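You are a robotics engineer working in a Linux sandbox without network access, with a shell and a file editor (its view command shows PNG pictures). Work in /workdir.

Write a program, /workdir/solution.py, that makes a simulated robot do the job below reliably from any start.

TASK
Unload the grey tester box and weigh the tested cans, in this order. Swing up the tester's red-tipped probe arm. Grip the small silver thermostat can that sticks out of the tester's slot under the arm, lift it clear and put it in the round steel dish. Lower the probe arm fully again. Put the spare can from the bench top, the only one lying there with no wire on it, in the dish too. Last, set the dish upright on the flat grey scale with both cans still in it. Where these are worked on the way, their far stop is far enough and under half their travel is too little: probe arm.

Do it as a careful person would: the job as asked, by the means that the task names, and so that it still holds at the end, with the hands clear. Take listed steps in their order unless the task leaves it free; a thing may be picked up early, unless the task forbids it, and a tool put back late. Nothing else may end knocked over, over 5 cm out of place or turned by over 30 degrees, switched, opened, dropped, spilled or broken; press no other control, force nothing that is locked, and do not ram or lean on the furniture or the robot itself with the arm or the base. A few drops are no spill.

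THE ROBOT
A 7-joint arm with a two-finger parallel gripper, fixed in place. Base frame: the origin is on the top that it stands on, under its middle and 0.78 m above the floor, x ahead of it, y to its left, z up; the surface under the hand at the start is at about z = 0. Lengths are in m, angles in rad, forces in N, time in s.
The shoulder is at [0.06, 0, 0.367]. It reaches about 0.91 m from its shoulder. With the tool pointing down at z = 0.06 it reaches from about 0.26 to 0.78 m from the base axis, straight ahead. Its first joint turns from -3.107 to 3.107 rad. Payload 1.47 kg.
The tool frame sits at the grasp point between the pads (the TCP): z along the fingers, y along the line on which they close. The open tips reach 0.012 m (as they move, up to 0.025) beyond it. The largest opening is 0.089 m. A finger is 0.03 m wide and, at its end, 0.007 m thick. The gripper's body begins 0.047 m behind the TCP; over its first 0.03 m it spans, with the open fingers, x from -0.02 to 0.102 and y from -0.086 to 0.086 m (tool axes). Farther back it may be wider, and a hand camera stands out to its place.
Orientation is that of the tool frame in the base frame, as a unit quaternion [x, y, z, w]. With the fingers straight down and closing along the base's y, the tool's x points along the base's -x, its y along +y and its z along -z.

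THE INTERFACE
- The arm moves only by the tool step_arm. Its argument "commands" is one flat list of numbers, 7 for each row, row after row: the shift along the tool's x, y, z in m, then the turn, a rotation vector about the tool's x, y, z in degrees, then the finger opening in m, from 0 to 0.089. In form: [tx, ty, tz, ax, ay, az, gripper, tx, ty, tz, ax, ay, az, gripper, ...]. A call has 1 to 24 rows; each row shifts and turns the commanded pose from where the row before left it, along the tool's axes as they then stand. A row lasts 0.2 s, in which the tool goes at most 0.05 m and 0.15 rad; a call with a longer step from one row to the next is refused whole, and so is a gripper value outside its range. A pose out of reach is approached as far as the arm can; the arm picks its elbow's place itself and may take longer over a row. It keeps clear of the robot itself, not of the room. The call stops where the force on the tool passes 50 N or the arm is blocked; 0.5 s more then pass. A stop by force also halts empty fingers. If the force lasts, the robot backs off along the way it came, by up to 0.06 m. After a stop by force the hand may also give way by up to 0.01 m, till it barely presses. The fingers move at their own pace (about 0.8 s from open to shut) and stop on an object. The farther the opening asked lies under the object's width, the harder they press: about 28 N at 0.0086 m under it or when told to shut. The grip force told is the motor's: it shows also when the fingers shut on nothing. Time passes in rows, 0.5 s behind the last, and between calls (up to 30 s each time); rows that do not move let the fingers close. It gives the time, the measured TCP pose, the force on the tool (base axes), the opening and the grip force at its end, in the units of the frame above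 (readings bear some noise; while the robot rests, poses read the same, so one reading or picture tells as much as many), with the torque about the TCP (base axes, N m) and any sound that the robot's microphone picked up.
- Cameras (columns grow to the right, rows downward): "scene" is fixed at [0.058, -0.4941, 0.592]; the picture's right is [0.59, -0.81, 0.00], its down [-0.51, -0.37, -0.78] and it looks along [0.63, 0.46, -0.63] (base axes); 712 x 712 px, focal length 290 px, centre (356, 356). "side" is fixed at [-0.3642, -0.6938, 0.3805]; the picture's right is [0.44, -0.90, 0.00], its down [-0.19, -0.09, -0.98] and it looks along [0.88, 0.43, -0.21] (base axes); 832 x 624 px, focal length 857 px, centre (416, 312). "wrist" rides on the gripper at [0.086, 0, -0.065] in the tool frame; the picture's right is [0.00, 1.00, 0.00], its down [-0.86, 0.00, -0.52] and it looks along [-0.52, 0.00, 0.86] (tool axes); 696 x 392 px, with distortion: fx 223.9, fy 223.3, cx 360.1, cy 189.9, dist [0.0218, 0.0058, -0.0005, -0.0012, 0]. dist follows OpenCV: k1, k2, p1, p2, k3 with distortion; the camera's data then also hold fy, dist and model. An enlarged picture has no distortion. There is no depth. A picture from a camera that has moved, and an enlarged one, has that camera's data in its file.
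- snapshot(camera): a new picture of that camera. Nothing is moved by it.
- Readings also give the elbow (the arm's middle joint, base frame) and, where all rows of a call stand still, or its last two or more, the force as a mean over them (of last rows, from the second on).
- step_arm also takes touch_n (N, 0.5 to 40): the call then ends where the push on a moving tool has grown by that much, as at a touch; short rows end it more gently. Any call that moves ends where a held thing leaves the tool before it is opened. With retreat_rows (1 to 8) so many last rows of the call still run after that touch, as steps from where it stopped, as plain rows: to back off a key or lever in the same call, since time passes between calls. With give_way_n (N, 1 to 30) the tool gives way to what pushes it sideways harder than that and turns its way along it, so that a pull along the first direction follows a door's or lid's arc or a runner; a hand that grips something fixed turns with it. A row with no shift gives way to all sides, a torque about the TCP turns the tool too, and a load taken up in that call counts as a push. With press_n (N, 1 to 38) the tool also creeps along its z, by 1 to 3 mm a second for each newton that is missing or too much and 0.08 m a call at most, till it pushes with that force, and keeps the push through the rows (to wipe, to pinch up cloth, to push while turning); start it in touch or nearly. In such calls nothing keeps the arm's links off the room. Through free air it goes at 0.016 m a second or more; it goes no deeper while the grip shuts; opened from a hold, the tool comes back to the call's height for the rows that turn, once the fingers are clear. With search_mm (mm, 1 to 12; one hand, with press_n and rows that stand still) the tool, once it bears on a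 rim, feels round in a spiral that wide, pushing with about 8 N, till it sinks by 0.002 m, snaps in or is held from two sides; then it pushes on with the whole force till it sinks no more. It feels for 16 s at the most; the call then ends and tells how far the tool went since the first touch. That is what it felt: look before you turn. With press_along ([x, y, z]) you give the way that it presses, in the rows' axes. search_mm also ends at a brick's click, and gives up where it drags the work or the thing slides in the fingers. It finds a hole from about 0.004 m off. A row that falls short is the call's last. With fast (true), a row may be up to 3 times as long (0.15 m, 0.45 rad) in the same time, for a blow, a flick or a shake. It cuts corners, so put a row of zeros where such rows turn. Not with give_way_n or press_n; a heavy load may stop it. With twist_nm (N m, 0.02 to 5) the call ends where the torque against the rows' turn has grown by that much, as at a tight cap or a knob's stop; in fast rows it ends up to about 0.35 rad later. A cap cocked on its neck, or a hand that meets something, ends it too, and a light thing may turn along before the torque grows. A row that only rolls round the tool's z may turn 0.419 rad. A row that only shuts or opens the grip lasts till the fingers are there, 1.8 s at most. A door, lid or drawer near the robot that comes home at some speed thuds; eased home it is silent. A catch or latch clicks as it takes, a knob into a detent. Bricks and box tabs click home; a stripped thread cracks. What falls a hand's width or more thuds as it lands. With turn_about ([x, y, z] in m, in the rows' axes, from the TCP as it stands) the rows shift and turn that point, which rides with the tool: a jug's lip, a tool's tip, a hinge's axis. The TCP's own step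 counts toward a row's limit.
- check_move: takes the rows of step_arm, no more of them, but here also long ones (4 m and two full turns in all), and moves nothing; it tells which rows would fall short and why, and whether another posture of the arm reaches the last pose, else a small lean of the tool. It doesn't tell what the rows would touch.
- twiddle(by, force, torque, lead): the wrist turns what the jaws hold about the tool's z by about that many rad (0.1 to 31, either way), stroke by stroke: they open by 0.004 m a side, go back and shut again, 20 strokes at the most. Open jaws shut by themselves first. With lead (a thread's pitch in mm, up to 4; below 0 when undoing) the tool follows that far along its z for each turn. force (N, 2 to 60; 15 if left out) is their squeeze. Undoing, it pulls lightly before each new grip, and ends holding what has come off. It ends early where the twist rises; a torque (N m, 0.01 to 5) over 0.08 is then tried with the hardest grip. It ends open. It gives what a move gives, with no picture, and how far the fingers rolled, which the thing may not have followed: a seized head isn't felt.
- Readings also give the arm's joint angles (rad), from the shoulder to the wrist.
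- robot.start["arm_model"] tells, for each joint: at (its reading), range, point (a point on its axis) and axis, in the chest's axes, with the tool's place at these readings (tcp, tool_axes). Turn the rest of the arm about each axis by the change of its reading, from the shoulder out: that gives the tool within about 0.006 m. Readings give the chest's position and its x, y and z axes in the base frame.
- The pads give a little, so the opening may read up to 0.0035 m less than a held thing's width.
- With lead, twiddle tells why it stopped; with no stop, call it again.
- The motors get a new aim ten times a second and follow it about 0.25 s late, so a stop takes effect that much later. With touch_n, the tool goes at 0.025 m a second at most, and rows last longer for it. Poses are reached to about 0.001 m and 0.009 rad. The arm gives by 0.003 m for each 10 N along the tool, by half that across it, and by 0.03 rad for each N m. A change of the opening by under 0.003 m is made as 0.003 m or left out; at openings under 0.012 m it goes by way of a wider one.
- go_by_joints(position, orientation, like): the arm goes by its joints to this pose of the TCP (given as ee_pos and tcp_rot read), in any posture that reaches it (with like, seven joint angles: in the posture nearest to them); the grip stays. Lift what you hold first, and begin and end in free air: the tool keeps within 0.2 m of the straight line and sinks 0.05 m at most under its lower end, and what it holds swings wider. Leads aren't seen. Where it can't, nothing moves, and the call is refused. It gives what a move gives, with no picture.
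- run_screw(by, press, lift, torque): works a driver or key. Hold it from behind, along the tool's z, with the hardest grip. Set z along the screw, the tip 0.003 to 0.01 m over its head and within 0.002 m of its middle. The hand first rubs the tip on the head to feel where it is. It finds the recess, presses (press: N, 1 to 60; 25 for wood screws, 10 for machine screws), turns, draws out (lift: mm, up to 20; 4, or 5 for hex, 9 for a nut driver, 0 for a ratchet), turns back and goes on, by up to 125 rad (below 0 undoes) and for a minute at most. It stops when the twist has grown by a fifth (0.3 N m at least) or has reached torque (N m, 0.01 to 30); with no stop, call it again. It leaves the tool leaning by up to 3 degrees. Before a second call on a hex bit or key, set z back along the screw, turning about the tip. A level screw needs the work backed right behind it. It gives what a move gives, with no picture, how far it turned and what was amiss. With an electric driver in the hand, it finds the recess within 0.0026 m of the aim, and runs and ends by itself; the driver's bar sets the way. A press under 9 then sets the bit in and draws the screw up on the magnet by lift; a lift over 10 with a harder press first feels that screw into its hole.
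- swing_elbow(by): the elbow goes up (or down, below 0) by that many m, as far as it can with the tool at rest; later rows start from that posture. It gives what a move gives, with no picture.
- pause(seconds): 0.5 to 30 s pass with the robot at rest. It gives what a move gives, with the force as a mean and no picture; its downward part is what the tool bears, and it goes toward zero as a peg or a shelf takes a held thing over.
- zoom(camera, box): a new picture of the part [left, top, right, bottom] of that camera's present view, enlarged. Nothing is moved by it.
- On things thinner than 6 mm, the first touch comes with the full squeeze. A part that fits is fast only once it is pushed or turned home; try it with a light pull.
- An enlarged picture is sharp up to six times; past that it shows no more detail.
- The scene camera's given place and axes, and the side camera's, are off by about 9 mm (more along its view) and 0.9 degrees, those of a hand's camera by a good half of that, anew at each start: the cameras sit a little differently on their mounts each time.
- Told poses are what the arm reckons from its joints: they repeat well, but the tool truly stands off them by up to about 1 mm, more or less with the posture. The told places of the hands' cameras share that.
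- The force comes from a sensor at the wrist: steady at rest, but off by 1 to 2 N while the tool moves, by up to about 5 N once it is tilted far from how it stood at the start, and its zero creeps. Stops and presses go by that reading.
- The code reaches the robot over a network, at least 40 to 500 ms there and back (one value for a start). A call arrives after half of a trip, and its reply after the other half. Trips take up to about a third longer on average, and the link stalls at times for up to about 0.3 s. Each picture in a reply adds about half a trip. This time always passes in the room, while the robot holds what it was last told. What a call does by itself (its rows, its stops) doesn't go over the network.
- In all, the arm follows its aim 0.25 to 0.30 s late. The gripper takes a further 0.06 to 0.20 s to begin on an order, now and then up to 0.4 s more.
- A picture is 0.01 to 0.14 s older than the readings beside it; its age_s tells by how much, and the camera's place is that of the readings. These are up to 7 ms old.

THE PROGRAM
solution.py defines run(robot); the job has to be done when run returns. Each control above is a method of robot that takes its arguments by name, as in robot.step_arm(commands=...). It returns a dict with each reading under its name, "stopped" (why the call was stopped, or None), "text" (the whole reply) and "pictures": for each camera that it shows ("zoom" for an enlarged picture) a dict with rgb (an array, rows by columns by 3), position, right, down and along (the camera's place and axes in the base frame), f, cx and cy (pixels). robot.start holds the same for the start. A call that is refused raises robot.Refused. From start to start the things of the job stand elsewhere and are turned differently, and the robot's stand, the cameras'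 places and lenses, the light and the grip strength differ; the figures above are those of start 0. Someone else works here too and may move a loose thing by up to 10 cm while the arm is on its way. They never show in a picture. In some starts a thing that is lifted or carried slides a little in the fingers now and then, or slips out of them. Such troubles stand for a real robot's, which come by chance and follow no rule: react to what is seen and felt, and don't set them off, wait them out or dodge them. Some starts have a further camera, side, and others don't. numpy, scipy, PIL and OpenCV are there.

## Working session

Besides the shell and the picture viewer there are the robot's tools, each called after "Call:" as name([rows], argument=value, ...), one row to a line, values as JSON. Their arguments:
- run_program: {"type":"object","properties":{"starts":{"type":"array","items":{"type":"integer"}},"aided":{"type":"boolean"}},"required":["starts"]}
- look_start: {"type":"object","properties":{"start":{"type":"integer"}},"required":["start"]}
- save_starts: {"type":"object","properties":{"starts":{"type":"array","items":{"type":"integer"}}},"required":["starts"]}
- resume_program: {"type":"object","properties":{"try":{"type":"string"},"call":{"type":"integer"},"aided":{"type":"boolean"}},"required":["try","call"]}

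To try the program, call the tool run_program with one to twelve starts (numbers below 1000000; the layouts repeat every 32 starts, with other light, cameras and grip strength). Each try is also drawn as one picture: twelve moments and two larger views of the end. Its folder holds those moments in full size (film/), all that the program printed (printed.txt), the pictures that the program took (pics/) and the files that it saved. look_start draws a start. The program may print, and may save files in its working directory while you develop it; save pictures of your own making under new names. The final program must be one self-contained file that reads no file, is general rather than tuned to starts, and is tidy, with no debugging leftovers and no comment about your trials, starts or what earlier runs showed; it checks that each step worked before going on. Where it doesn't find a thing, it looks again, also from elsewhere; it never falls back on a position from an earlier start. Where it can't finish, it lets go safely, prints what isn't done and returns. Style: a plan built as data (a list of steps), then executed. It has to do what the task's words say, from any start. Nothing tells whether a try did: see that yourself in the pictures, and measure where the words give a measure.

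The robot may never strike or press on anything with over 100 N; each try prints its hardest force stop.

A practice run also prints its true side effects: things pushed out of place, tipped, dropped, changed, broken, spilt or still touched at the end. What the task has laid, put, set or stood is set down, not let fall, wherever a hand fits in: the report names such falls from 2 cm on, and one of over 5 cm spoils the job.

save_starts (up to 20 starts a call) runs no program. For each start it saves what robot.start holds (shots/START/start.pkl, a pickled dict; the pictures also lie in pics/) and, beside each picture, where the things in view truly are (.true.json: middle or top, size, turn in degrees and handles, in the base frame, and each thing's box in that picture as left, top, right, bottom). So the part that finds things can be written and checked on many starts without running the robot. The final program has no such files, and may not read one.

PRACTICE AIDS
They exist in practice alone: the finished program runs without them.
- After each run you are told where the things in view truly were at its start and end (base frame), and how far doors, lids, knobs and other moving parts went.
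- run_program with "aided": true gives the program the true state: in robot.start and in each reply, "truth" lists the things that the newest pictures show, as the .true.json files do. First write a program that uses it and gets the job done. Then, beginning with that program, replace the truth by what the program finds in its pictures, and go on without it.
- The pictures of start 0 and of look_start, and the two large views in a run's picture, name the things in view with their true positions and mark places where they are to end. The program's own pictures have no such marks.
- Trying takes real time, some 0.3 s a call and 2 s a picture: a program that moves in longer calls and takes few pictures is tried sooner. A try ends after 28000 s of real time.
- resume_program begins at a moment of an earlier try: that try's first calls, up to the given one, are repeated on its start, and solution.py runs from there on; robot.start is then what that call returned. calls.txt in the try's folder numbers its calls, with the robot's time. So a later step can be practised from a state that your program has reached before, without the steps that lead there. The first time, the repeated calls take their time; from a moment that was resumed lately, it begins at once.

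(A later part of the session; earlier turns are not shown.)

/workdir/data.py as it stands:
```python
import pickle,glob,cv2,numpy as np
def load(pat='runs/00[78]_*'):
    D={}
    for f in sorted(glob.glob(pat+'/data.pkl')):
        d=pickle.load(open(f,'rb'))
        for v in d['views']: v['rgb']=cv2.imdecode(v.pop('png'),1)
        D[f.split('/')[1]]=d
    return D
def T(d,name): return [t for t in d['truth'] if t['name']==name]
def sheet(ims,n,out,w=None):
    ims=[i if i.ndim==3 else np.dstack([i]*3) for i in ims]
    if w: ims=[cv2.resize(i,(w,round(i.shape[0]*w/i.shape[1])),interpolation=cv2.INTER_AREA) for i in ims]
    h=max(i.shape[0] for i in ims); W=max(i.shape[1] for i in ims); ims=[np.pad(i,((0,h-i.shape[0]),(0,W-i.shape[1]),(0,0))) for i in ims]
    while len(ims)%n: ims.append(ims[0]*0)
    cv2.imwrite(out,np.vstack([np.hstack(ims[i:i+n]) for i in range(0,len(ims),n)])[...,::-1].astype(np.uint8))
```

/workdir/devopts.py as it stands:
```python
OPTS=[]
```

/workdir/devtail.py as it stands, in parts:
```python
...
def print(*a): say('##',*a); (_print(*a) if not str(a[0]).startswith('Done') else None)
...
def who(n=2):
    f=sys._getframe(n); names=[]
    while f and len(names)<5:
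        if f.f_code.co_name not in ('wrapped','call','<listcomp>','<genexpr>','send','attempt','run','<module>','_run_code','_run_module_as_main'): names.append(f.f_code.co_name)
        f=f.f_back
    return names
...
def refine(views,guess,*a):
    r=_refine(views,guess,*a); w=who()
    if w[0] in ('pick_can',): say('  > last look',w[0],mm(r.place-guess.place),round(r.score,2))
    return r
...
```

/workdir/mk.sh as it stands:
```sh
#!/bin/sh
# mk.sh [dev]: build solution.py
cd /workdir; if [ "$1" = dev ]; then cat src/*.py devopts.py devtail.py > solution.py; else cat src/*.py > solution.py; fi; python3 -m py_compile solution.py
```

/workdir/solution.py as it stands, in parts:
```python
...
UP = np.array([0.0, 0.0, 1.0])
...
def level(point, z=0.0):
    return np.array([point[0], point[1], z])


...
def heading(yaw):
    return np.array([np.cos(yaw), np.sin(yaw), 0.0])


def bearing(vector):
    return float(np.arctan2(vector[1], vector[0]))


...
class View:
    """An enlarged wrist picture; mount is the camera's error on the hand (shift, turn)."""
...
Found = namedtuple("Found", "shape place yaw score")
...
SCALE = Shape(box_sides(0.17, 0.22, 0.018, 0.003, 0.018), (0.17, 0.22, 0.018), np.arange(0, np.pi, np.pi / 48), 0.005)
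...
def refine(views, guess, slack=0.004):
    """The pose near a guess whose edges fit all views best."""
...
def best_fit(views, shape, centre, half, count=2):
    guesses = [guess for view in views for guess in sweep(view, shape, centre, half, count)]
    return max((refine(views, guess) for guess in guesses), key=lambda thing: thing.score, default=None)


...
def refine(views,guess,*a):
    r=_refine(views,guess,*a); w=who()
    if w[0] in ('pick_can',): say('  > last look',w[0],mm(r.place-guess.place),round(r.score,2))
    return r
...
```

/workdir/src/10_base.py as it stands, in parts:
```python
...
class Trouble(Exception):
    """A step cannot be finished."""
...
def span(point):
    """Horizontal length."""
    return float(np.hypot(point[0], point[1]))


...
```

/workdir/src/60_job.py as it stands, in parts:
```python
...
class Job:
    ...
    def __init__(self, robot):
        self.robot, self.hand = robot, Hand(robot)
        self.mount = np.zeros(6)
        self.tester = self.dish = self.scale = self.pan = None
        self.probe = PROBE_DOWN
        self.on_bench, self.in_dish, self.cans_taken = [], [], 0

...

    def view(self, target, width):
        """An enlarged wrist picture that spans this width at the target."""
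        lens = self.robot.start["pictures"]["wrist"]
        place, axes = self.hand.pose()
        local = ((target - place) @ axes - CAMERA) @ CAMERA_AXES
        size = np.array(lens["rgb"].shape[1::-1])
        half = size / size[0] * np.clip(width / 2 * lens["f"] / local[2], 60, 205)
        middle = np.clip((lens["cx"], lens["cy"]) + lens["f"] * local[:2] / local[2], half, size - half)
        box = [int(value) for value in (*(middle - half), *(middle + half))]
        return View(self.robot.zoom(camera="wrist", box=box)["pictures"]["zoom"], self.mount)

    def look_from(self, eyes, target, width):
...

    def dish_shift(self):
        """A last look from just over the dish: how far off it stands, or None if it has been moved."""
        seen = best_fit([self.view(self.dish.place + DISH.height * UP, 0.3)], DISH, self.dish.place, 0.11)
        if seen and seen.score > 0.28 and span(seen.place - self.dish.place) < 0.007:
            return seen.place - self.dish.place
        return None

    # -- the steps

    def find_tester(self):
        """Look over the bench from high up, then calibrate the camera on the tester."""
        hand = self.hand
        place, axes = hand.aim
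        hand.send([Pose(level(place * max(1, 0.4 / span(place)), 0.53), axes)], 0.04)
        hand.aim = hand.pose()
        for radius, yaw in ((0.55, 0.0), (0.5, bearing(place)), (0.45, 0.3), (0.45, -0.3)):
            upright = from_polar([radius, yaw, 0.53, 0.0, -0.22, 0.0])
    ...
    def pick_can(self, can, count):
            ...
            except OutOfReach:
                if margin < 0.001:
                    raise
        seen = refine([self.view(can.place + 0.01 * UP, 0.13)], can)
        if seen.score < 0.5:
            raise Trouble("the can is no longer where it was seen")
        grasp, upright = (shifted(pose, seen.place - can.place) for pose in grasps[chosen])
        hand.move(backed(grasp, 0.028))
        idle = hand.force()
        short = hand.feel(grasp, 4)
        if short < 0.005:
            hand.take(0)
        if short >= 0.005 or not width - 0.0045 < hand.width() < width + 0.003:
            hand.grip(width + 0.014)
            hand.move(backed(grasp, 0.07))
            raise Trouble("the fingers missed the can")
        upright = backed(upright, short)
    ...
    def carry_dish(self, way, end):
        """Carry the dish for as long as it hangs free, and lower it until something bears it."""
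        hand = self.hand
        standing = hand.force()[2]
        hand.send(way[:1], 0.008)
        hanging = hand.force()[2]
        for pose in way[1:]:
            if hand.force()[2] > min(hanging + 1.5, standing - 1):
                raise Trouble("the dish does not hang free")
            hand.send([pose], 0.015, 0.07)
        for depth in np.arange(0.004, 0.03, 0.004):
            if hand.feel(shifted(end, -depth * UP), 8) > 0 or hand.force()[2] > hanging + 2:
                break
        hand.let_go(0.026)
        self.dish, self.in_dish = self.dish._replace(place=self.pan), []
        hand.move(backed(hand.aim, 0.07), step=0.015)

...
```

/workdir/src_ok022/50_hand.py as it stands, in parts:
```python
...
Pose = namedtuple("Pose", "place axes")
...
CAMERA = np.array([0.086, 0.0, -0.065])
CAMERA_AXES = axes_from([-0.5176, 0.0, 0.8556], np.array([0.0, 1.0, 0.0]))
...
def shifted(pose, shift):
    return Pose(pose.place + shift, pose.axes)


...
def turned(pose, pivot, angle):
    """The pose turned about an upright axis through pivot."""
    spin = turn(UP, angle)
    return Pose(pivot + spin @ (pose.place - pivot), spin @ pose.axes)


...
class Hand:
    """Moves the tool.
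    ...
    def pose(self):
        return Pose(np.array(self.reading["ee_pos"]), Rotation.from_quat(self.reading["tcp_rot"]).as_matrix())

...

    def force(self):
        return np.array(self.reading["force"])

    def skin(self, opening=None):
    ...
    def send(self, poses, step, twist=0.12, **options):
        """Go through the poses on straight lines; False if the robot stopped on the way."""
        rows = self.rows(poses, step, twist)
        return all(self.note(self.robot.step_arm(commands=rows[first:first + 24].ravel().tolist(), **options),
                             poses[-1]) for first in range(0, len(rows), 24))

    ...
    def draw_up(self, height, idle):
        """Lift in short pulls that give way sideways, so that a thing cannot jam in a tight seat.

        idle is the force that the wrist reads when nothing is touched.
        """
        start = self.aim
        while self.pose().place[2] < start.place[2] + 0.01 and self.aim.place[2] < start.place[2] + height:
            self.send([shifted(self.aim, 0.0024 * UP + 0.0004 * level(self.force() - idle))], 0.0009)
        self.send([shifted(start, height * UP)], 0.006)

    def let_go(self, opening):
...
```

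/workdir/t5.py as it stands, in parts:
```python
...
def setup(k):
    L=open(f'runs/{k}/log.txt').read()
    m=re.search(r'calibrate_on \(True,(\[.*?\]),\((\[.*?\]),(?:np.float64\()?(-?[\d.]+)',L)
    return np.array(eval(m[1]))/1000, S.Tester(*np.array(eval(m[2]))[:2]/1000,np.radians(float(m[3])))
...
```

View /workdir/v/a.jpg

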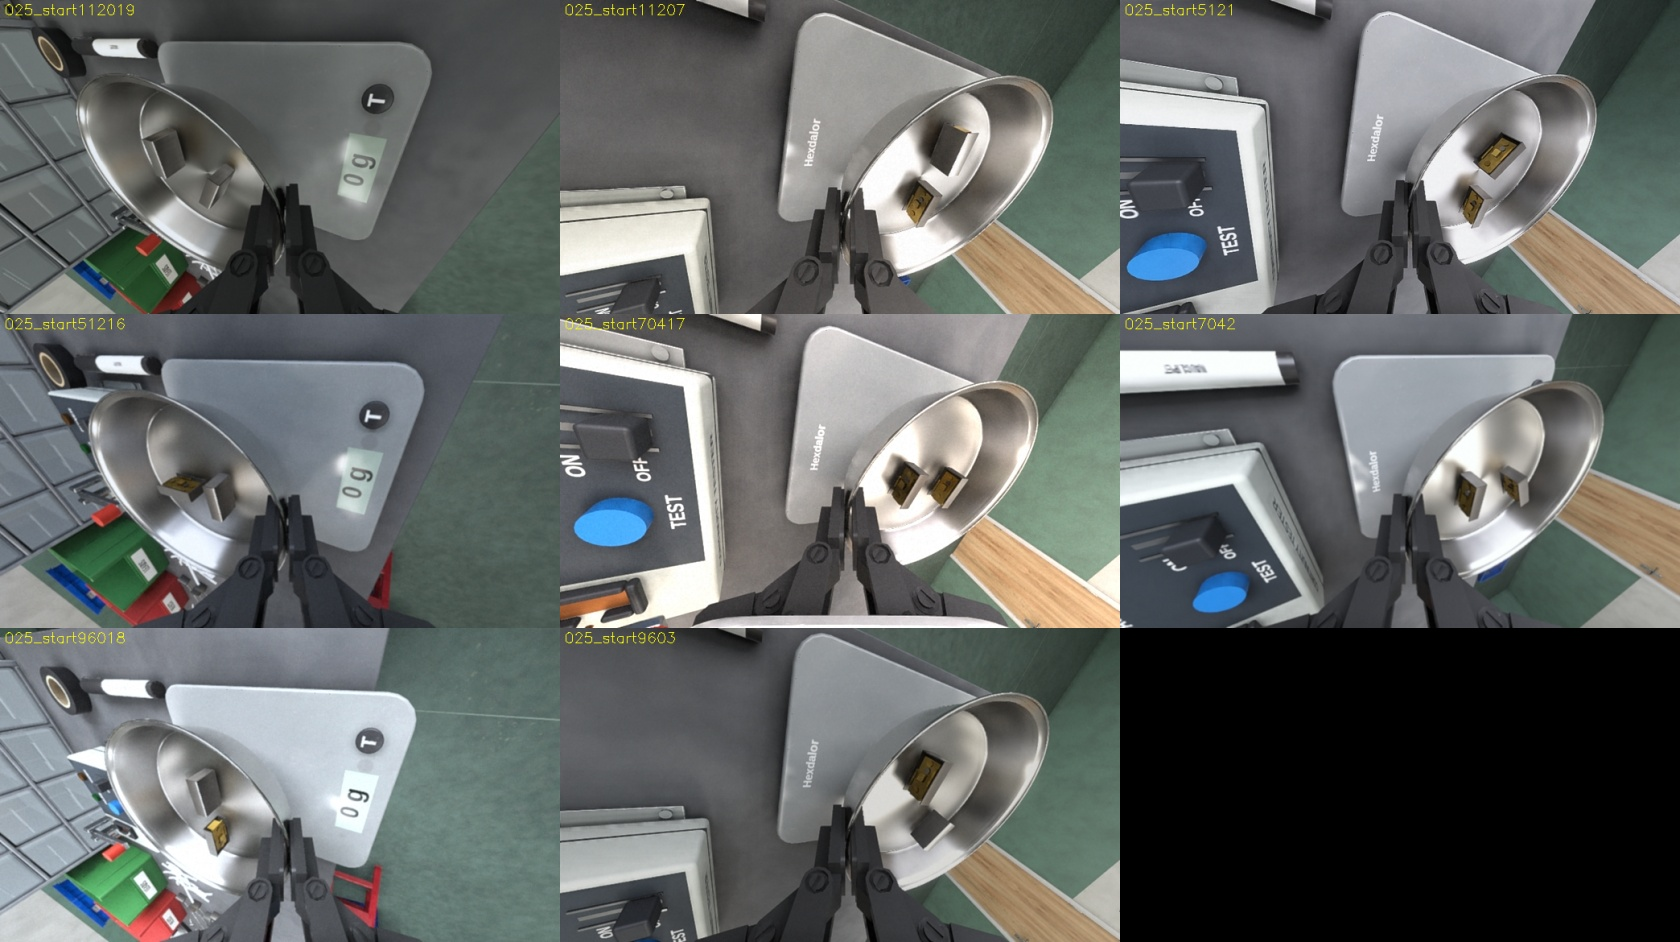

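```bash
cd /workdir; cat > pulls.py <<'E'
import sys,glob,re,numpy as np
rows=[]
for f in sorted(glob.glob(f'runs/{sys.argv[1]}_*/log.txt')):
    L=open(f).read().split('\n'); seq=[]; g=None; touch=None; start=None
    for l in L:
        m=re.search(r'^(\d+) t\S+ (\S+) (\S+) F (\[.*?\]) T (\[.*?\]) g (\S+)',l)
        if not m: continue
        p,F,T=eval(m[3]),eval(m[4]),eval(m[5])
        if not seq and m[2].startswith('feel/feel/pick'): idle=T
        if not seq and m[2].startswith('take/pick'): g=(p,np.subtract(T,idle),m[1])
        if m[2].startswith('draw_up') and touch is None: seq.append((p[2]-g[0][2],-F[2],np.hypot(*F[:2])))
        if seq and 'feel/feel/lay' in m[2] and touch is None: touch=p[2]-(g[0][2]-50.5+14)
    if seq and touch is not None: rows.append((max(s[1] for s in seq),f.split('/')[1][:16],g[2],'Tz%.2f'%g[1][2],'early %.1f'%touch,' '.join('%.0f:%.0f'%s[:2] for s in seq[:-1])))
for r in sorted(rows): print('%.0f'%r[0],*r[1:])
E
python3 pulls.py '02[1-5]'
```

```text
Traceback (most recent call last):
  File "/workdir/pulls.py", line 10, in <module>
    if not seq and m[2].startswith('take/pick'): g=(p,np.subtract(T,idle),m[1])
                                                                    ^^^^
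NameError: name 'idle' is not defined
```

```bash
cd /workdir && sed -i "s/if not seq and m\[2\].startswith('feel\/feel\/pick'): idle=T/if not seq and m[2].startswith('feel') and 'pick' in m[2]: idle=T/; s/if seq and 'feel\/feel\/lay' in m\[2\]/if seq and m[2].startswith('feel') and 'lay' in m[2]/" pulls.py && python3 pulls.py '02[1-5]'
```

```text
0 021_start229 86 Tz0.02 early 0.5 2:0 4:-0 7:0 9:-0 13:0
1 023_start14629 86 Tz0.00 early 1.0 3:1 5:1 7:1 10:1 12:1
4 023_start288044 91 Tz-0.02 early -0.8 1:2 4:3 5:4 10:1 12:1
5 023_start128042 91 Tz-0.02 early 0.5 0:5 5:-0 7:-0 9:-0 12:-0
6 023_start384045 87 Tz-0.03 early -0.5 0:5 3:6 6:0 10:-0 12:0
6 023_start224043 87 Tz-0.06 early 0.7 0:4 1:6 4:6 9:-0 11:0
7 023_start640046 87 Tz-0.02 early -0.5 0:5 3:7 7:-0 10:0
7 023_start38440 93 Tz-0.01 early -0.1 1:4 2:7 5:6 9:0 12:0
8 023_start3200 93 Tz0.01 early -0.3 0:3 0:8 5:6 9:-0 12:-0
8 023_start80105 92 Tz0.04 early 0.1 0:4 2:6 4:8 8:-0 12:0
8 025_start9603 86 Tz0.05 early -0.3 0:4 1:8 4:8 8:-0 11:-0
9 023_start10662 90 Tz-0.06 early -0.4 0:5 1:9 5:8 10:-0
9 024_start80105 92 Tz0.05 early -0.2 0:4 1:9 5:9 10:1
9 025_start112019 87 Tz0.00 early -0.5 0:6 2:8 5:9 10:1 12:1
9 025_start11207 91 Tz0.02 early -0.4 0:6 4:6 5:9 10:1 13:1
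10 025_start5121 91 Tz0.05 early -1.0 0:3 1:10 5:8 10:0
10 021_start295 91 Tz0.02 early -3.7 0:6 1:8 4:10 10:0 35:-0 -52:0 -50:-0 -47:0 -45:0 -43:0
10 023_start960047 91 Tz0.02 early -0.3 0:4 2:8 3:10 8:-0 12:-0
11 022_start130 90 Tz0.05 early 3.7 0:5 0:9 3:10 6:11 12:0
12 025_start96018 90 Tz-0.08 early -0.6 0:5 1:8 3:12 6:11 11:1
12 023_start6756 94 Tz-0.07 early -1.0 0:4 0:9 3:10 4:12 6:11 15:0
16 025_start7042 90 Tz-0.10 early -0.5 0:5 0:12 2:14 5:12 6:16 14:1
16 024_start384045 87 Tz0.09 early -0.4 0:7 0:13 2:16 5:15 13:-0
17 025_start51216 92 Tz0.08 early -0.6 0:4 0:9 1:15 2:17 6:15 15:-0
19 025_start70417 104 Tz-0.13 early 13.4 0:5 0:11 1:16 2:19 5:17 9:15 12:14
20 021_start130 90 Tz0.12 early -0.5 0:5 0:12 1:16 1:20 3:20 4:20 21:-1
```

```bash
cd /workdir; python3 - <<'E'
p='src/50_hand.py'; s=open(p).read()
def rep(a,b):
    global s
    assert s.count(a)==1,(s.count(a),a); s=s.replace(a,b)
rep('''    def force(self):
        return np.array(self.reading["force"])
''','''    def strain(self):
        """The force on the tool and the torque about it."""
        return np.array([self.reading["force"], self.reading["wrist_torque"]])

    def lift(self):
        """The upward force on the tool."""
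        return self.reading["force"][2]
''')
rep('''        """Lift in short pulls that give way sideways, so that a thing cannot jam in a tight seat.

        idle is the force that the wrist reads when nothing is touched.
        """
        start = self.aim
        while self.pose().place[2] < start.place[2] + 0.01 and self.aim.place[2] < start.place[2] + height:
            self.send([shifted(self.aim, 0.0024 * UP + 0.0004 * level(self.force() - idle))], 0.0009)
        self.send([shifted(start, height * UP)], 0.006)
''','''        """Lift in short pulls that give way sideways and to twist, so that a thing cannot jam in its seat.

        idle is the strain that the wrist reads when nothing is touched.
        """
        start = self.aim.place
        for pull in [0.0] * 3 + [0.0024] * int(height / 0.0024):
            force, torque = self.strain() - idle
            eased = turned(self.aim, self.aim.place, 0.06 * torque[2])
            self.send([shifted(eased, pull * UP + 0.0004 * level(force))], 0.0009)
            if self.pose().place[2] > start[2] + 0.01:
                break
        self.send([Pose(start + height * UP, self.aim.axes)], 0.006)
''')
open(p,'w').write(s)
p='src/60_job.py'; s=open(p).read()
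rep("idle = hand.force()","idle = hand.strain()")
s=s.replace("hand.force()[2]","hand.lift()")
open(p,'w').write(s)
E
cat > exp_tail.py <<'E'

def run(robot):
    import pickle
    class H(Hand):
        def __init__(s,robot):
            s.robot,s.reading=robot,robot.start; s.aim,s.opening=s.pose(),0.0; s.load=np.zeros((1,3)); s.left_at=None
        def note(s,r,g):
            ok=Hand.note(s,r,g); print(np.round(np.array(r['ee_pos'])*1000,1).tolist(),r['force'],r['wrist_torque'],round(np.degrees(bearing(s.pose().axes[:,1])),2),r['opening']); return ok
    h=H(robot); h.note(robot.start,h.aim)
    h.draw_up(0.035,np.array(IDLE))
    r=robot.snapshot(camera='wrist'); print([(t['centre'],t['tilt']) for t in r['truth'] if t['name']=='thermostat can'])
E
./mk.sh; cat exp_tail.py >> solution.py; echo "IDLE=[(-0.3,-0.1,-0.1),(0.0,-0.04,0.01)]" >> solution.py; grep -n "force()" solution.py
```

```text
(no output)
```

Call:
resume_program(try="025_start70417", call=104, aided=true)

```text
start 70417: the program ran to its end; ended at 177 s after 9 calls; force stops 0; side effects: spare can is still touched; picture: runs/026_start70417/film.png
truly, at the start (base frame, m): probe arm middle [0.575, 0.245, 0.081], turned to -3.0 degrees (shut -3.0, open 100.0); thermostat can middle [0.565, 0.255, 0.06], turned 0.0 degrees; steel parts dish middle [0.45, -0.013, 0.021], turned 78.0 degrees; thermostat can middle [0.276, 0.081, 0.009], turned 33.0 degrees; counting scale pan top [0.665, 0.053, 0.018], turned 0.0 degrees; top left small parts cabinet drawer middle [0.485, 0.525, 0.248], slid to 0.0 (shut 0.0, open 0.125); second left small parts cabinet drawer middle [0.485, 0.525, 0.175], slid to 0.0 (shut 0.0, open 0.125); top second small parts cabinet drawer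 middle [0.582, 0.525, 0.248], slid to 0.0 (shut 0.0, open 0.125); second second small parts cabinet drawer middle [0.582, 0.525, 0.175], slid to 0.0 (shut 0.0, open 0.125); third left small parts cabinet drawer middle [0.485, 0.525, 0.102], slid to 0.0 (shut 0.0, open 0.125); sleeve middle [0.331, 0.247, 0.019], turned 17.0 degrees; sleeve middle [0.371, 0.262, 0.005], turned -92.0 degrees; sleeve middle [0.363, 0.264, 0.007], turned 37.0 degrees; sleeve middle [0.351, 0.293, 0.005], turned -94.0 degrees; sleeve middle [0.327, 0.285, 0.009], turned -29.0 degrees; sleeve middle [0.334, 0.293, 0.006], turned -92.0 degrees
truly, at the end (base frame, m): probe arm middle [0.575, 0.313, 0.132], turned to 100.0 degrees (shut -3.0, open 100.0); thermostat can middle [0.565, 0.255, 0.095], turned 0.0 degrees; steel parts dish middle [0.45, -0.013, 0.021], turned 78.0 degrees; thermostat can middle [0.276, 0.081, 0.009], turned 33.0 degrees; counting scale pan top [0.665, 0.053, 0.018], turned 0.0 degrees; test key middle [0.635, 0.23, 0.055], slid to -0.0 (shut 0.0, open 0.004); tester power switch middle [0.68, 0.22, 0.058], slid to 0.0 (shut 0.0, open 0.018); sleeve middle [0.371, 0.262, 0.005], turned -92.0 degrees; sleeve middle [0.363, 0.264, 0.007], turned 37.0 degrees; marker pen middle [0.745, 0.23, 0.009], turned 90.0 degrees; sleeve middle [0.351, 0.293, 0.005], turned -94.0 degrees; insulating tape middle [0.735, 0.36, 0.01], turned 0.0 degrees; sleeve middle [0.331, 0.247, 0.019], turned 17.0 degrees; sleeve middle [0.334, 0.293, 0.006], turned -92.0 degrees; sleeve middle [0.327, 0.285, 0.009], turned -29.0 degrees; sleeve middle [0.324, 0.273, 0.006], turned -89.0 degrees
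truly, parts that move: probe arm turns from -3 (shut) to 100 (open) degrees: -3 at the start, -3 to 100 on the way, 100 at the end; top left small parts cabinet drawer slides from 0 (shut) to 125 (open) mm: 0 at the start, 0 to 0 on the way, 0 at the end; second left small parts cabinet drawer slides from 0 (shut) to 125 (open) mm: 0 at the start, 0 to 0 on the way, 0 at the end; top second small parts cabinet drawer slides from 0 (shut) to 125 (open) mm: 0 at the start, 0 to 0 on the way, 0 at the end; second second small parts cabinet drawer slides from 0 (shut) to 125 (open) mm: 0 at the start, 0 to 0 on the way, 0 at the end; third left small parts cabinet drawer slides from 0 (shut) to 125 (open) mm: 0 at the start, 0 to 0 on the way, 0 at the end; top third small parts cabinet drawer slides from 0 (shut) to 125 (open) mm: 0 at the start, 0 to 0 on the way, 0 at the end; test key slides from 0 (shut) to 4 (open) mm: -0 at the start, -0 to -0 on the way, -0 at the end
[551.5, 254.7, 81.5] [-0.3, -1.0, -0.1] [0.05, -0.02, -0.17] -89.53 0.0091
[551.4, 254.8, 81.4] [-0.1, -0.9, -0.1] [-0.01, -0.07, -0.09] -89.75 0.0091
[551.4, 254.8, 81.4] [0.2, -0.7, -0.3] [0.03, -0.07, 0.13] -90.25 0.0087
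[551.4, 254.7, 81.4] [-2.2, 0.2, 0.7] [-0.02, 0.0, -0.12] -89.75 0.0091
[551.5, 254.8, 81.6] [2.0, 3.5, -5.8] [0.02, -0.05, 0.09] -90.11 0.0087
[551.5, 254.8, 81.9] [0.8, 0.5, -10.4] [0.04, 0.02, 0.11] -90.25 0.0087
[551.7, 255.0, 82.6] [-2.0, -0.2, -13.9] [0.04, 0.16, -0.09] -89.84 0.0091
[555.9, 257.3, 94.9] [-0.6, -0.3, 0.7] [0.03, -0.08, 0.03] -89.72 0.0091
[551.5, 254.8, 116.1] [-0.6, -0.2, -0.2] [0.03, -0.09, 0.01] -89.73 0.0087
[([0.565, 0.255, 0.095], 1), ([0.276, 0.081, 0.009], 0)]
```

```bash
cd /workdir && sed -i 's/0.06 \* torque\[2\]/0.025 * torque[2]/' src/50_hand.py && ./mk.sh; cat exp_tail.py >> solution.py; echo "IDLE=[(-0.3,-0.1,-0.1),(0.0,-0.04,0.01)]" >> solution.py; grep -B3 -h "take/pick_can" runs/021_start130/log.txt | head -4 | cut -c1-150;  grep -B3 -h "take/pick_can" runs/025_start51216/log.txt | head -4 | cut -c1-150
```

```text
  > last look pick_can [0.1,-0.7,0.0] 0.94
87 t130.2 move/pick_can/f [562.3,-270.9,106.3] F [0.1,0.0,0.1] T [-0.01,0.02,-0.01] g 0.0229  
88 t133.2 feel/pick_can/f [571.7,-280.6,82.1] F [0.0,0.0,0.5] T [-0.01,0.02,-0.01] g 0.0229 stopped in row 10: the force on the tool changed by as muc
89 t134.5 grip/take/pick_can [571.8,-280.4,82.0] F [0.3,0.3,0.1] T [-0.04,0.03,0.12] g 0.0091  
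  > last look pick_can [0.3,0.0,0.0] 0.93
89 t127.8 move/pick_can/put_can [538.9,255.7,106.2] F [-0.1,0.4,0.5] T [-0.05,0.01,-0.02] g 0.0228  
90 t130.5 feel/feel/pick_can [552.8,256.2,82.0] F [-0.1,-0.2,0.4] T [0.02,0.01,0.02] g 0.0228  
91 t131.8 grip/take/pick_can [552.9,254.7,81.8] F [-0.1,-2.4,0.7] T [-0.1,0.04,0.08] g 0.0092  
```

Call:
resume_program(try="025_start70417", call=104, aided=true)

```text
start 70417: the program ran to its end; ended at 180 s after 10 calls; force stops 0; side effects: spare can is still touched; picture: runs/027_start70417/film.png
truly, at the start (base frame, m): probe arm middle [0.575, 0.245, 0.081], turned to -3.0 degrees (shut -3.0, open 100.0); thermostat can middle [0.565, 0.255, 0.06], turned 0.0 degrees; steel parts dish middle [0.45, -0.013, 0.021], turned 78.0 degrees; thermostat can middle [0.276, 0.081, 0.009], turned 33.0 degrees; counting scale pan top [0.665, 0.053, 0.018], turned 0.0 degrees; top left small parts cabinet drawer middle [0.485, 0.525, 0.248], slid to 0.0 (shut 0.0, open 0.125); second left small parts cabinet drawer middle [0.485, 0.525, 0.175], slid to 0.0 (shut 0.0, open 0.125); top second small parts cabinet drawer middle [0.582, 0.525, 0.248], slid to 0.0 (shut 0.0, open 0.125); second second small parts cabinet drawer middle [0.582, 0.525, 0.175], slid to 0.0 (shut 0.0, open 0.125); third left small parts cabinet drawer middle [0.485, 0.525, 0.102], slid to 0.0 (shut 0.0, open 0.125); sleeve middle [0.331, 0.247, 0.019], turned 17.0 degrees; sleeve middle [0.371, 0.262, 0.005], turned -92.0 degrees; sleeve middle [0.363, 0.264, 0.007], turned 37.0 degrees; sleeve middle [0.351, 0.293, 0.005], turned -94.0 degrees; sleeve middle [0.327, 0.285, 0.009], turned -29.0 degrees; sleeve middle [0.334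, 0.293, 0.006], turned -92.0 degrees
truly, at the end (base frame, m): probe arm middle [0.575, 0.313, 0.132], turned to 100.0 degrees (shut -3.0, open 100.0); thermostat can middle [0.565, 0.255, 0.095], turned 0.0 degrees; steel parts dish middle [0.45, -0.013, 0.021], turned 78.0 degrees; thermostat can middle [0.276, 0.081, 0.009], turned 33.0 degrees; counting scale pan top [0.665, 0.053, 0.018], turned 0.0 degrees; test key middle [0.635, 0.23, 0.055], slid to -0.0 (shut 0.0, open 0.004); tester power switch middle [0.68, 0.22, 0.058], slid to 0.0 (shut 0.0, open 0.018); sleeve middle [0.371, 0.262, 0.005], turned -92.0 degrees; sleeve middle [0.363, 0.264, 0.007], turned 37.0 degrees; marker pen middle [0.745, 0.23, 0.009], turned 90.0 degrees; sleeve middle [0.351, 0.293, 0.005], turned -94.0 degrees; insulating tape middle [0.735, 0.36, 0.01], turned 0.0 degrees; sleeve middle [0.331, 0.247, 0.019], turned 17.0 degrees; sleeve middle [0.334, 0.293, 0.006], turned -92.0 degrees; sleeve middle [0.327, 0.285, 0.009], turned -29.0 degrees; sleeve middle [0.324, 0.273, 0.006], turned -89.0 degrees
truly, parts that move: probe arm turns from -3 (shut) to 100 (open) degrees: -3 at the start, -3 to 100 on the way, 100 at the end; top left small parts cabinet drawer slides from 0 (shut) to 125 (open) mm: 0 at the start, 0 to 0 on the way, 0 at the end; second left small parts cabinet drawer slides from 0 (shut) to 125 (open) mm: 0 at the start, 0 to 0 on the way, 0 at the end; top second small parts cabinet drawer slides from 0 (shut) to 125 (open) mm: 0 at the start, 0 to 0 on the way, 0 at the end; second second small parts cabinet drawer slides from 0 (shut) to 125 (open) mm: 0 at the start, 0 to 0 on the way, 0 at the end; third left small parts cabinet drawer slides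 from 0 (shut) to 125 (open) mm: 0 at the start, 0 to 0 on the way, 0 at the end; test key slides from 0 (shut) to 4 (open) mm: -0 at the start, -0 to -0 on the way, -0 at the end; tester power switch slides from 0 (shut) to 18 (open) mm: 0 at the start, 0 to 0 on the way, 0 at the end
[551.5, 254.7, 81.5] [-0.3, -1.0, -0.1] [0.05, -0.02, -0.17] -89.53 0.0091
[551.3, 254.7, 81.4] [-0.4, -0.7, -0.1] [0.05, -0.01, -0.11] -89.64 0.0091
[551.3, 254.7, 81.4] [-0.6, -0.5, -0.2] [0.08, -0.01, -0.09] -89.64 0.0091
[551.3, 254.7, 81.4] [-0.4, 0.1, 0.0] [-0.01, -0.02, -0.07] -89.75 0.0091
[551.4, 254.7, 81.7] [1.1, 1.3, -5.7] [0.0, 0.02, -0.05] -89.75 0.0091
[551.4, 254.8, 82.9] [-2.2, 1.7, -8.8] [-0.01, 0.12, -0.07] -89.75 0.0091
[551.0, 254.6, 88.0] [0.0, 0.1, -0.2] [-0.03, -0.02, -0.02] -90.11 0.0087
[550.9, 255.2, 90.6] [-0.4, -0.2, -0.2] [0.02, -0.07, 0.02] -90.25 0.0087
[551.2, 254.9, 93.5] [-0.5, -0.1, -0.3] [0.01, -0.08, 0.0] -90.25 0.0087
[551.4, 254.6, 116.3] [-0.4, -0.1, -0.5] [0.0, -0.08, 0.0] -90.25 0.0087
[([0.565, 0.255, 0.095], 0), ([0.276, 0.081, 0.009], 0)]
```

```bash
cd /workdir && ./mk.sh; cat exp_tail.py >> solution.py; echo "IDLE=[(0.0,0.1,0.3),(-0.02,0.02,-0.01)]" >> solution.py
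```

```text
(no output)
```

Call:
resume_program(try="021_start130", call=90, aided=true)

```text
start 130: the program ran to its end; ended at 147 s after 10 calls; force stops 0; side effects: spare can is still touched; picture: runs/028_start130/film.png
truly, at the start (base frame, m): probe arm middle [0.58, -0.304, 0.081], turned to -3.0 degrees (shut -3.0, open 100.0); thermostat can middle [0.58, -0.29, 0.06], turned -45.0 degrees; steel parts dish middle [0.336, -0.426, 0.021], turned -45.0 degrees; thermostat can middle [0.178, -0.165, 0.009], turned -18.0 degrees; counting scale pan top [0.511, -0.506, 0.018], turned -45.0 degrees; green parts bin middle [0.561, 0.067, 0.063], turned -45.0 degrees; top left small parts cabinet drawer middle [0.714, -0.042, 0.248], slid to 0.0 (shut 0.0, open 0.125); red parts bin middle [0.413, 0.215, 0.063], turned -45.0 degrees; thermostat middle [0.372, 0.02, 0.009], turned 37.0 degrees; second left small parts cabinet drawer middle [0.714, -0.042, 0.175], slid to 0.0 (shut 0.0, open 0.125); thermostat middle [0.323, 0.02, 0.009], turned 54.0 degrees; thermostat middle [0.336, -0.04, 0.009], turned 46.0 degrees; sleeve middle [0.433, -0.1, 0.009], turned -74.0 degrees; sleeve middle [0.443, -0.1, 0.006], turned -137.0 degrees; third left small parts cabinet drawer middle [0.714, -0.042, 0.102], slid to 0.0 (shut 0.0, open 0.125); sleeve middle [0.417, -0.109, 0.011], turned 68.0 degrees
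truly, at the end (base frame, m): probe arm middle [0.628, -0.256, 0.132], turned to 100.0 degrees (shut -3.0, open 100.0); thermostat can middle [0.58, -0.289, 0.095], turned -45.0 degrees; steel parts dish middle [0.336, -0.426, 0.021], turned -45.0 degrees; thermostat can middle [0.178, -0.165, 0.009], turned -18.0 degrees; counting scale pan top [0.511, -0.506, 0.018], turned -45.0 degrees; test key middle [0.612, -0.357, 0.055], slid to -0.0 (shut 0.0, open 0.004); tester power switch middle [0.637, -0.396, 0.058], slid to 0.0 (shut 0.0, open 0.018); sleeve middle [0.448, -0.147, 0.005], turned -137.0 degrees; sleeve middle [0.444, -0.14, 0.007], turned -8.0 degrees; marker pen middle [0.692, -0.437, 0.009], turned 45.0 degrees; sleeve middle [0.455, -0.112, 0.005], turned -139.0 degrees; insulating tape middle [0.777, -0.338, 0.01], turned -45.0 degrees; sleeve middle [0.409, -0.13, 0.019], turned -28.0 degrees; sleeve middle [0.443, -0.1, 0.006], turned -137.0 degrees; sleeve middle [0.433, -0.1, 0.009], turned -74.0 degrees; sleeve middle [0.422, -0.107, 0.006], turned -134.0 degrees
truly, parts that move: probe arm turns from -3 (shut) to 100 (open) degrees: -3 at the start, -3 to 100 on the way, 100 at the end; top left small parts cabinet drawer slides from 0 (shut) to 125 (open) mm: 0 at the start, 0 to 0 on the way, 0 at the end; second left small parts cabinet drawer slides from 0 (shut) to 125 (open) mm: 0 at the start, 0 to 0 on the way, 0 at the end; third left small parts cabinet drawer slides from 0 (shut) to 125 (open) mm: 0 at the start, 0 to 0 on the way, 0 at the end; top second small parts cabinet drawer slides from 0 (shut) to 125 (open) mm: 0 at the start, 0 to 0 on the way, 0 at the end; second second small parts cabinet drawer slides from 0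 (shut) to 125 (open) mm: 0 at the start, 0 to 0 on the way, 0 at the end; top third small parts cabinet drawer slides from 0 (shut) to 125 (open) mm: 0 at the start, 0 to 0 on the way, 0 at the end; second third small parts cabinet drawer slides from 0 (shut) to 125 (open) mm: 0 at the start, 0 to 0 on the way, 0 at the end
[571.9, -280.4, 81.9] [0.8, 0.6, 0.1] [-0.04, 0.08, 0.11] -135.19 0.0091
[572.0, -280.4, 82.0] [-1.3, 0.5, 0.4] [-0.07, 0.08, 0.13] -135.18 0.0088
[572.0, -280.5, 82.0] [-2.5, 0.8, 0.9] [-0.06, 0.11, 0.11] -135.18 0.0088
[571.9, -280.4, 81.9] [2.1, -0.3, 0.1] [-0.09, 0.0, 0.0] -134.94 0.0088
[571.8, -280.3, 82.2] [1.9, -0.6, -3.8] [0.0, 0.05, 0.03] -135.06 0.0091
[571.8, -280.2, 84.0] [-2.6, 1.5, -4.7] [0.05, 0.17, 0.0] -134.93 0.0091
[571.7, -280.2, 87.1] [-0.9, -1.4, -7.8] [0.04, 0.12, 0.03] -134.89 0.0091
[571.1, -279.6, 91.3] [-0.4, -0.2, -0.5] [-0.02, -0.05, 0.01] -134.77 0.0091
[571.0, -280.6, 93.8] [0.3, -0.2, -0.1] [0.01, 0.03, -0.01] -134.77 0.0091
[572.0, -280.0, 117.2] [0.3, -0.1, -0.1] [-0.01, 0.04, -0.02] -134.77 0.0091
[([0.58, -0.289, 0.095], 0), ([0.178, -0.165, 0.009], 0)]
```

Call:
resume_program(try="025_start51216", call=92, aided=true)

```text
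start 51216: the program ran to its end; ended at 147 s after 10 calls; force stops 0; side effects: spare can is still touched; picture: runs/029_start51216/film.png
truly, at the start (base frame, m): probe arm middle [0.575, 0.245, 0.081], turned to -3.0 degrees (shut -3.0, open 100.0); thermostat can middle [0.565, 0.255, 0.06], turned 0.0 degrees; steel parts dish middle [0.469, 0.045, 0.021], turned 171.0 degrees; thermostat can middle [0.407, -0.083, 0.009], turned -91.0 degrees; counting scale pan top [0.655, 0.053, 0.018], turned 0.0 degrees; top left small parts cabinet drawer middle [0.485, 0.525, 0.248], slid to 0.0 (shut 0.0, open 0.125); top second small parts cabinet drawer middle [0.582, 0.525, 0.248], slid to 0.0 (shut 0.0, open 0.125); second left small parts cabinet drawer middle [0.485, 0.525, 0.175], slid to 0.0 (shut 0.0, open 0.125); second second small parts cabinet drawer middle [0.582, 0.525, 0.175], slid to 0.0 (shut 0.0, open 0.125); top third small parts cabinet drawer middle [0.679, 0.525, 0.248], slid to 0.0 (shut 0.0, open 0.125); test key middle [0.635, 0.23, 0.055], slid to -0.0 (shut 0.0, open 0.004); third left small parts cabinet drawer middle [0.485, 0.525, 0.102], slid to 0.0 (shut 0.0, open 0.125); sleeve middle [0.331, 0.247, 0.019], turned 17.0 degrees; sleeve middle [0.371, 0.262, 0.005], turned -92.0 degrees; sleeve middle [0.363, 0.264, 0.007], turned 37.0 degrees; sleeve middle [0.351, 0.293, 0.005], turned -94.0 degrees
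truly, at the end (base frame, m): probe arm middle [0.575, 0.313, 0.132], turned to 100.0 degrees (shut -3.0, open 100.0); thermostat can middle [0.565, 0.255, 0.095], turned 0.0 degrees; steel parts dish middle [0.469, 0.045, 0.021], turned 171.0 degrees; thermostat can middle [0.407, -0.083, 0.009], turned -91.0 degrees; counting scale pan top [0.655, 0.053, 0.018], turned 0.0 degrees; test key middle [0.635, 0.23, 0.055], slid to -0.0 (shut 0.0, open 0.004); tester power switch middle [0.68, 0.22, 0.058], slid to 0.0 (shut 0.0, open 0.018); marker pen middle [0.735, 0.23, 0.009], turned 90.0 degrees; sleeve middle [0.371, 0.262, 0.005], turned -92.0 degrees; sleeve middle [0.363, 0.264, 0.007], turned 37.0 degrees; insulating tape middle [0.725, 0.36, 0.01], turned 0.0 degrees; sleeve middle [0.351, 0.293, 0.005], turned -94.0 degrees; sleeve middle [0.331, 0.247, 0.019], turned 17.0 degrees; sleeve middle [0.334, 0.293, 0.006], turned -92.0 degrees; sleeve middle [0.327, 0.285, 0.009], turned -29.0 degrees; sleeve middle [0.324, 0.273, 0.006], turned -89.0 degrees
truly, parts that move: probe arm turns from -3 (shut) to 100 (open) degrees: -3 at the start, -3 to 100 on the way, 100 at the end; top left small parts cabinet drawer slides from 0 (shut) to 125 (open) mm: 0 at the start, 0 to 0 on the way, 0 at the end; top second small parts cabinet drawer slides from 0 (shut) to 125 (open) mm: 0 at the start, 0 to 0 on the way, 0 at the end; second left small parts cabinet drawer slides from 0 (shut) to 125 (open) mm: 0 at the start, 0 to 0 on the way, 0 at the end; second second small parts cabinet drawer slides from 0 (shut) to 125 (open) mm: 0 at the start, 0 to 0 on the way, 0 at the end; top third small parts cabinet drawer slides from 0 (shut) to 125 (open) mm: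 0 at the start, 0 to 0 on the way, 0 at the end; test key slides from 0 (shut) to 4 (open) mm: -0 at the start, -0 to -0 on the way, -0 at the end; third left small parts cabinet drawer slides from 0 (shut) to 125 (open) mm: 0 at the start, 0 to 0 on the way, 0 at the end
[553.0, 254.5, 82.0] [3.3, 0.1, 0.3] [-0.06, -0.01, 0.05] -90.17 0.0092
[553.1, 254.5, 82.0] [-0.4, 1.3, 0.8] [-0.08, 0.05, 0.06] -90.14 0.0092
[553.2, 254.5, 82.1] [-2.4, 0.6, 1.4] [-0.01, 0.08, 0.09] -90.14 0.0092
[553.1, 254.5, 82.0] [-0.1, 0.9, 0.5] [-0.02, 0.09, 0.1] -90.25 0.0092
[553.2, 254.4, 82.1] [0.9, 1.4, -4.4] [0.0, 0.09, -0.08] -89.78 0.0088
[553.2, 254.5, 83.0] [-1.5, -2.5, -6.6] [-0.13, 0.09, 0.0] -89.92 0.0088
[552.1, 254.3, 88.4] [0.5, -0.2, 0.3] [0.03, 0.08, 0.03] -89.97 0.0088
[553.3, 254.9, 91.4] [0.6, -0.2, 0.5] [0.02, 0.11, 0.03] -89.94 0.0088
[553.0, 255.1, 93.6] [0.2, 0.0, 0.2] [-0.01, 0.04, 0.0] -89.97 0.0088
[552.4, 254.5, 116.6] [0.5, -0.4, 0.1] [0.04, 0.07, 0.03] -89.86 0.0088
[([0.564, 0.255, 0.095], 0), ([0.407, -0.083, 0.009], 0)]
```

```bash
cd /workdir && ./mk.sh && cat > t9.py <<'E'
import sys,re,time
from data import *
from t5 import setup
from solution import *
D=load('runs/025_*')
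for k,d in D.items():
    mount,tester=setup(k)
    L=open(f'runs/{k}/log.txt').read()
    m=re.findall(r"inspect_scale \(True,'(\[.*?\]) (-?\d+)",L)[0]
    sc=Found(SCALE,np.array(eval(m[0]))/1000,np.radians(float(m[1])),0)
    v=[v for v in d['views'] if 'scale_look' in v['tag']][0]
    V=View(v,mount); out=[]
    here=refine([V],sc); b=best_fit([V],SCALE,sc.place,0.11,4)
    off=[refine([V],sc._replace(place=sc.place+r*heading(a+sc.yaw))).score for r in (0.03,0.06,0.1) for a in np.arange(0,2*np.pi,np.pi/8)]
    rel=[]
    for r in (0.03,0.06,0.1):
        for a in np.arange(0,2*np.pi,np.pi/2):
            g=sc._replace(place=sc.place+r*heading(a+sc.yaw)); bb=best_fit([V],SCALE,g.place,0.11,4); rel.append(bb.score-refine([V],g).score)
    print(k,'here %.2f'%here.score,np.round((here.place-sc.place)*1000,1)[:2],'best %.2f'%b.score,np.round((b.place-sc.place)*1000,1)[:2],'off',np.round(sorted(off)[::-1][:6],2),'rel',np.round(sorted(rel)[:4],2))
E
python3 t9.py
```

```text
025_start112019 here 0.70 [0.3 0.8] best 0.70 [0.3 0.8] off [0.38 0.31 0.29 0.27 0.27 0.27] rel [0.32 0.39 0.41 0.43]
025_start11207 here 0.62 [0.  1.1] best 0.62 [0. 1.] off [0.33 0.32 0.31 0.27 0.24 0.24] rel [0.29 0.31 0.35 0.38]
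025_start5121 here 0.59 [-0.4  1.1] best 0.42 [-25.1  73.2] off [0.28 0.28 0.28 0.26 0.25 0.23] rel [-0.01  0.13  0.14  0.16]
025_start51216 here 0.66 [ 0.9 -0.3] best 0.45 [-24.3 -42.9] off [0.34 0.34 0.29 0.27 0.26 0.23] rel [0.11 0.11 0.19 0.24]
025_start70417 here 0.58 [0.7 0.8] best 0.54 [-24.5  25.7] off [0.41 0.31 0.29 0.29 0.26 0.25] rel [0.13 0.21 0.24 0.26]
025_start7042 here 0.56 [ 0.1 -0.9] best 0.55 [ 0.1 34.5] off [0.33 0.33 0.29 0.28 0.27 0.27] rel [0.22 0.22 0.26 0.27]
025_start96018 here 0.70 [ 1.1 -0.3] best 0.70 [ 1.  -0.3] off [0.35 0.3  0.3  0.3  0.3  0.27] rel [0.35 0.4  0.4  0.41]
025_start9603 here 0.59 [-0.1  0.9] best 0.53 [-25.   25.6] off [0.32 0.32 0.32 0.29 0.22 0.21] rel [0.21 0.21 0.24 0.31]
```

```bash
cd /workdir && python3 - <<'E'
p='src/60_job.py'; s=open(p).read()
def rep(a,b):
    global s
    assert s.count(a)==1,(s.count(a),a); s=s.replace(a,b)
rep('''        self.mount = np.zeros(6)
        self.tester = self.dish = self.scale = self.pan = None
''','''        self.lens, self.mount = robot.start["pictures"]["wrist"], np.zeros(6)
        self.frame = np.array(self.lens["rgb"].shape[1::-1])
        self.tester = self.dish = self.scale = self.pan = self.doubted_pan = None
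''')
rep('''    def view(self, target, width):
        """An enlarged wrist picture that spans this width at the target."""
        lens = self.robot.start["pictures"]["wrist"]
        place, axes = self.hand.pose()
        local = ((target - place) @ axes - CAMERA) @ CAMERA_AXES
        size = np.array(lens["rgb"].shape[1::-1])
        half = size / size[0] * np.clip(width / 2 * lens["f"] / local[2], 60, 205)
        middle = np.clip((lens["cx"], lens["cy"]) + lens["f"] * local[:2] / local[2], half, size - half)
        box = [int(value) for value in (*(middle - half), *(middle + half))]
        return View(self.robot.zoom(camera="wrist", box=box)["pictures"]["zoom"], self.mount)
''','''    def enlarge(self, first, last):
        """The part of the wrist camera's picture between these two pixels."""
        box = [int(value) for value in (*first, *last)]
        return View(self.robot.zoom(camera="wrist", box=box)["pictures"]["zoom"], self.mount)

    def view(self, target, width):
        """An enlarged wrist picture that spans this width at the target."""
        lens, frame = self.lens, self.frame
        place, axes = self.hand.pose()
        local = ((target - place) @ axes - CAMERA) @ CAMERA_AXES
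        half = frame / frame[0] * np.clip(width / 2 * lens["f"] / local[2], 60, 205)
        middle = np.clip((lens["cx"], lens["cy"]) + lens["f"] * local[:2] / local[2], half, frame - half)
        return self.enlarge(middle - half, middle + half)
''')
rep('''    # -- the steps
''','''    def scale_is_below(self):
        """A last look past the carried dish; it is overruled once the scale has been seen there afresh."""
        if self.doubted_pan is not None and span(self.doubted_pan - self.pan) < 0.01:
            return True
        if refine([self.enlarge((0, 0), self.frame)], self.scale).score > 0.46:
            return True
        self.doubted_pan = self.pan
        return False

    # -- the steps
''')
rep('''            hand.send([pose], 0.015, 0.07)
''','''            hand.send([pose], 0.015, 0.07)
        if not self.scale_is_below():
            hand.send(way[::-1], 0.015, 0.07)
            raise Trouble("the scale is no longer where it was seen")
''')
open(p,'w').write(s)
s=open('devtail.py').read()
s=s.replace("if w[0] in ('pick_can',):","if w and w[0] in ('pick_can','scale_is_below'):").replace("'wrapped','call',","'wrapped','call','enlarge',")
open('devtail.py','w').write(s)
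E
cat > devopts.py <<'E'
OPTS=[((0.336,-0.426),[('fool_scale',1,0.095)]),  # layout 2
      ((0.557,-0.002),[('fool_scale',1,0.04)]),  # layout 7
      ((0.342,0.025),[('carry',1,0.5),('dish',2,0)]),  # layout 1
]
E
./mk.sh dev
```

```text
(no output)
```

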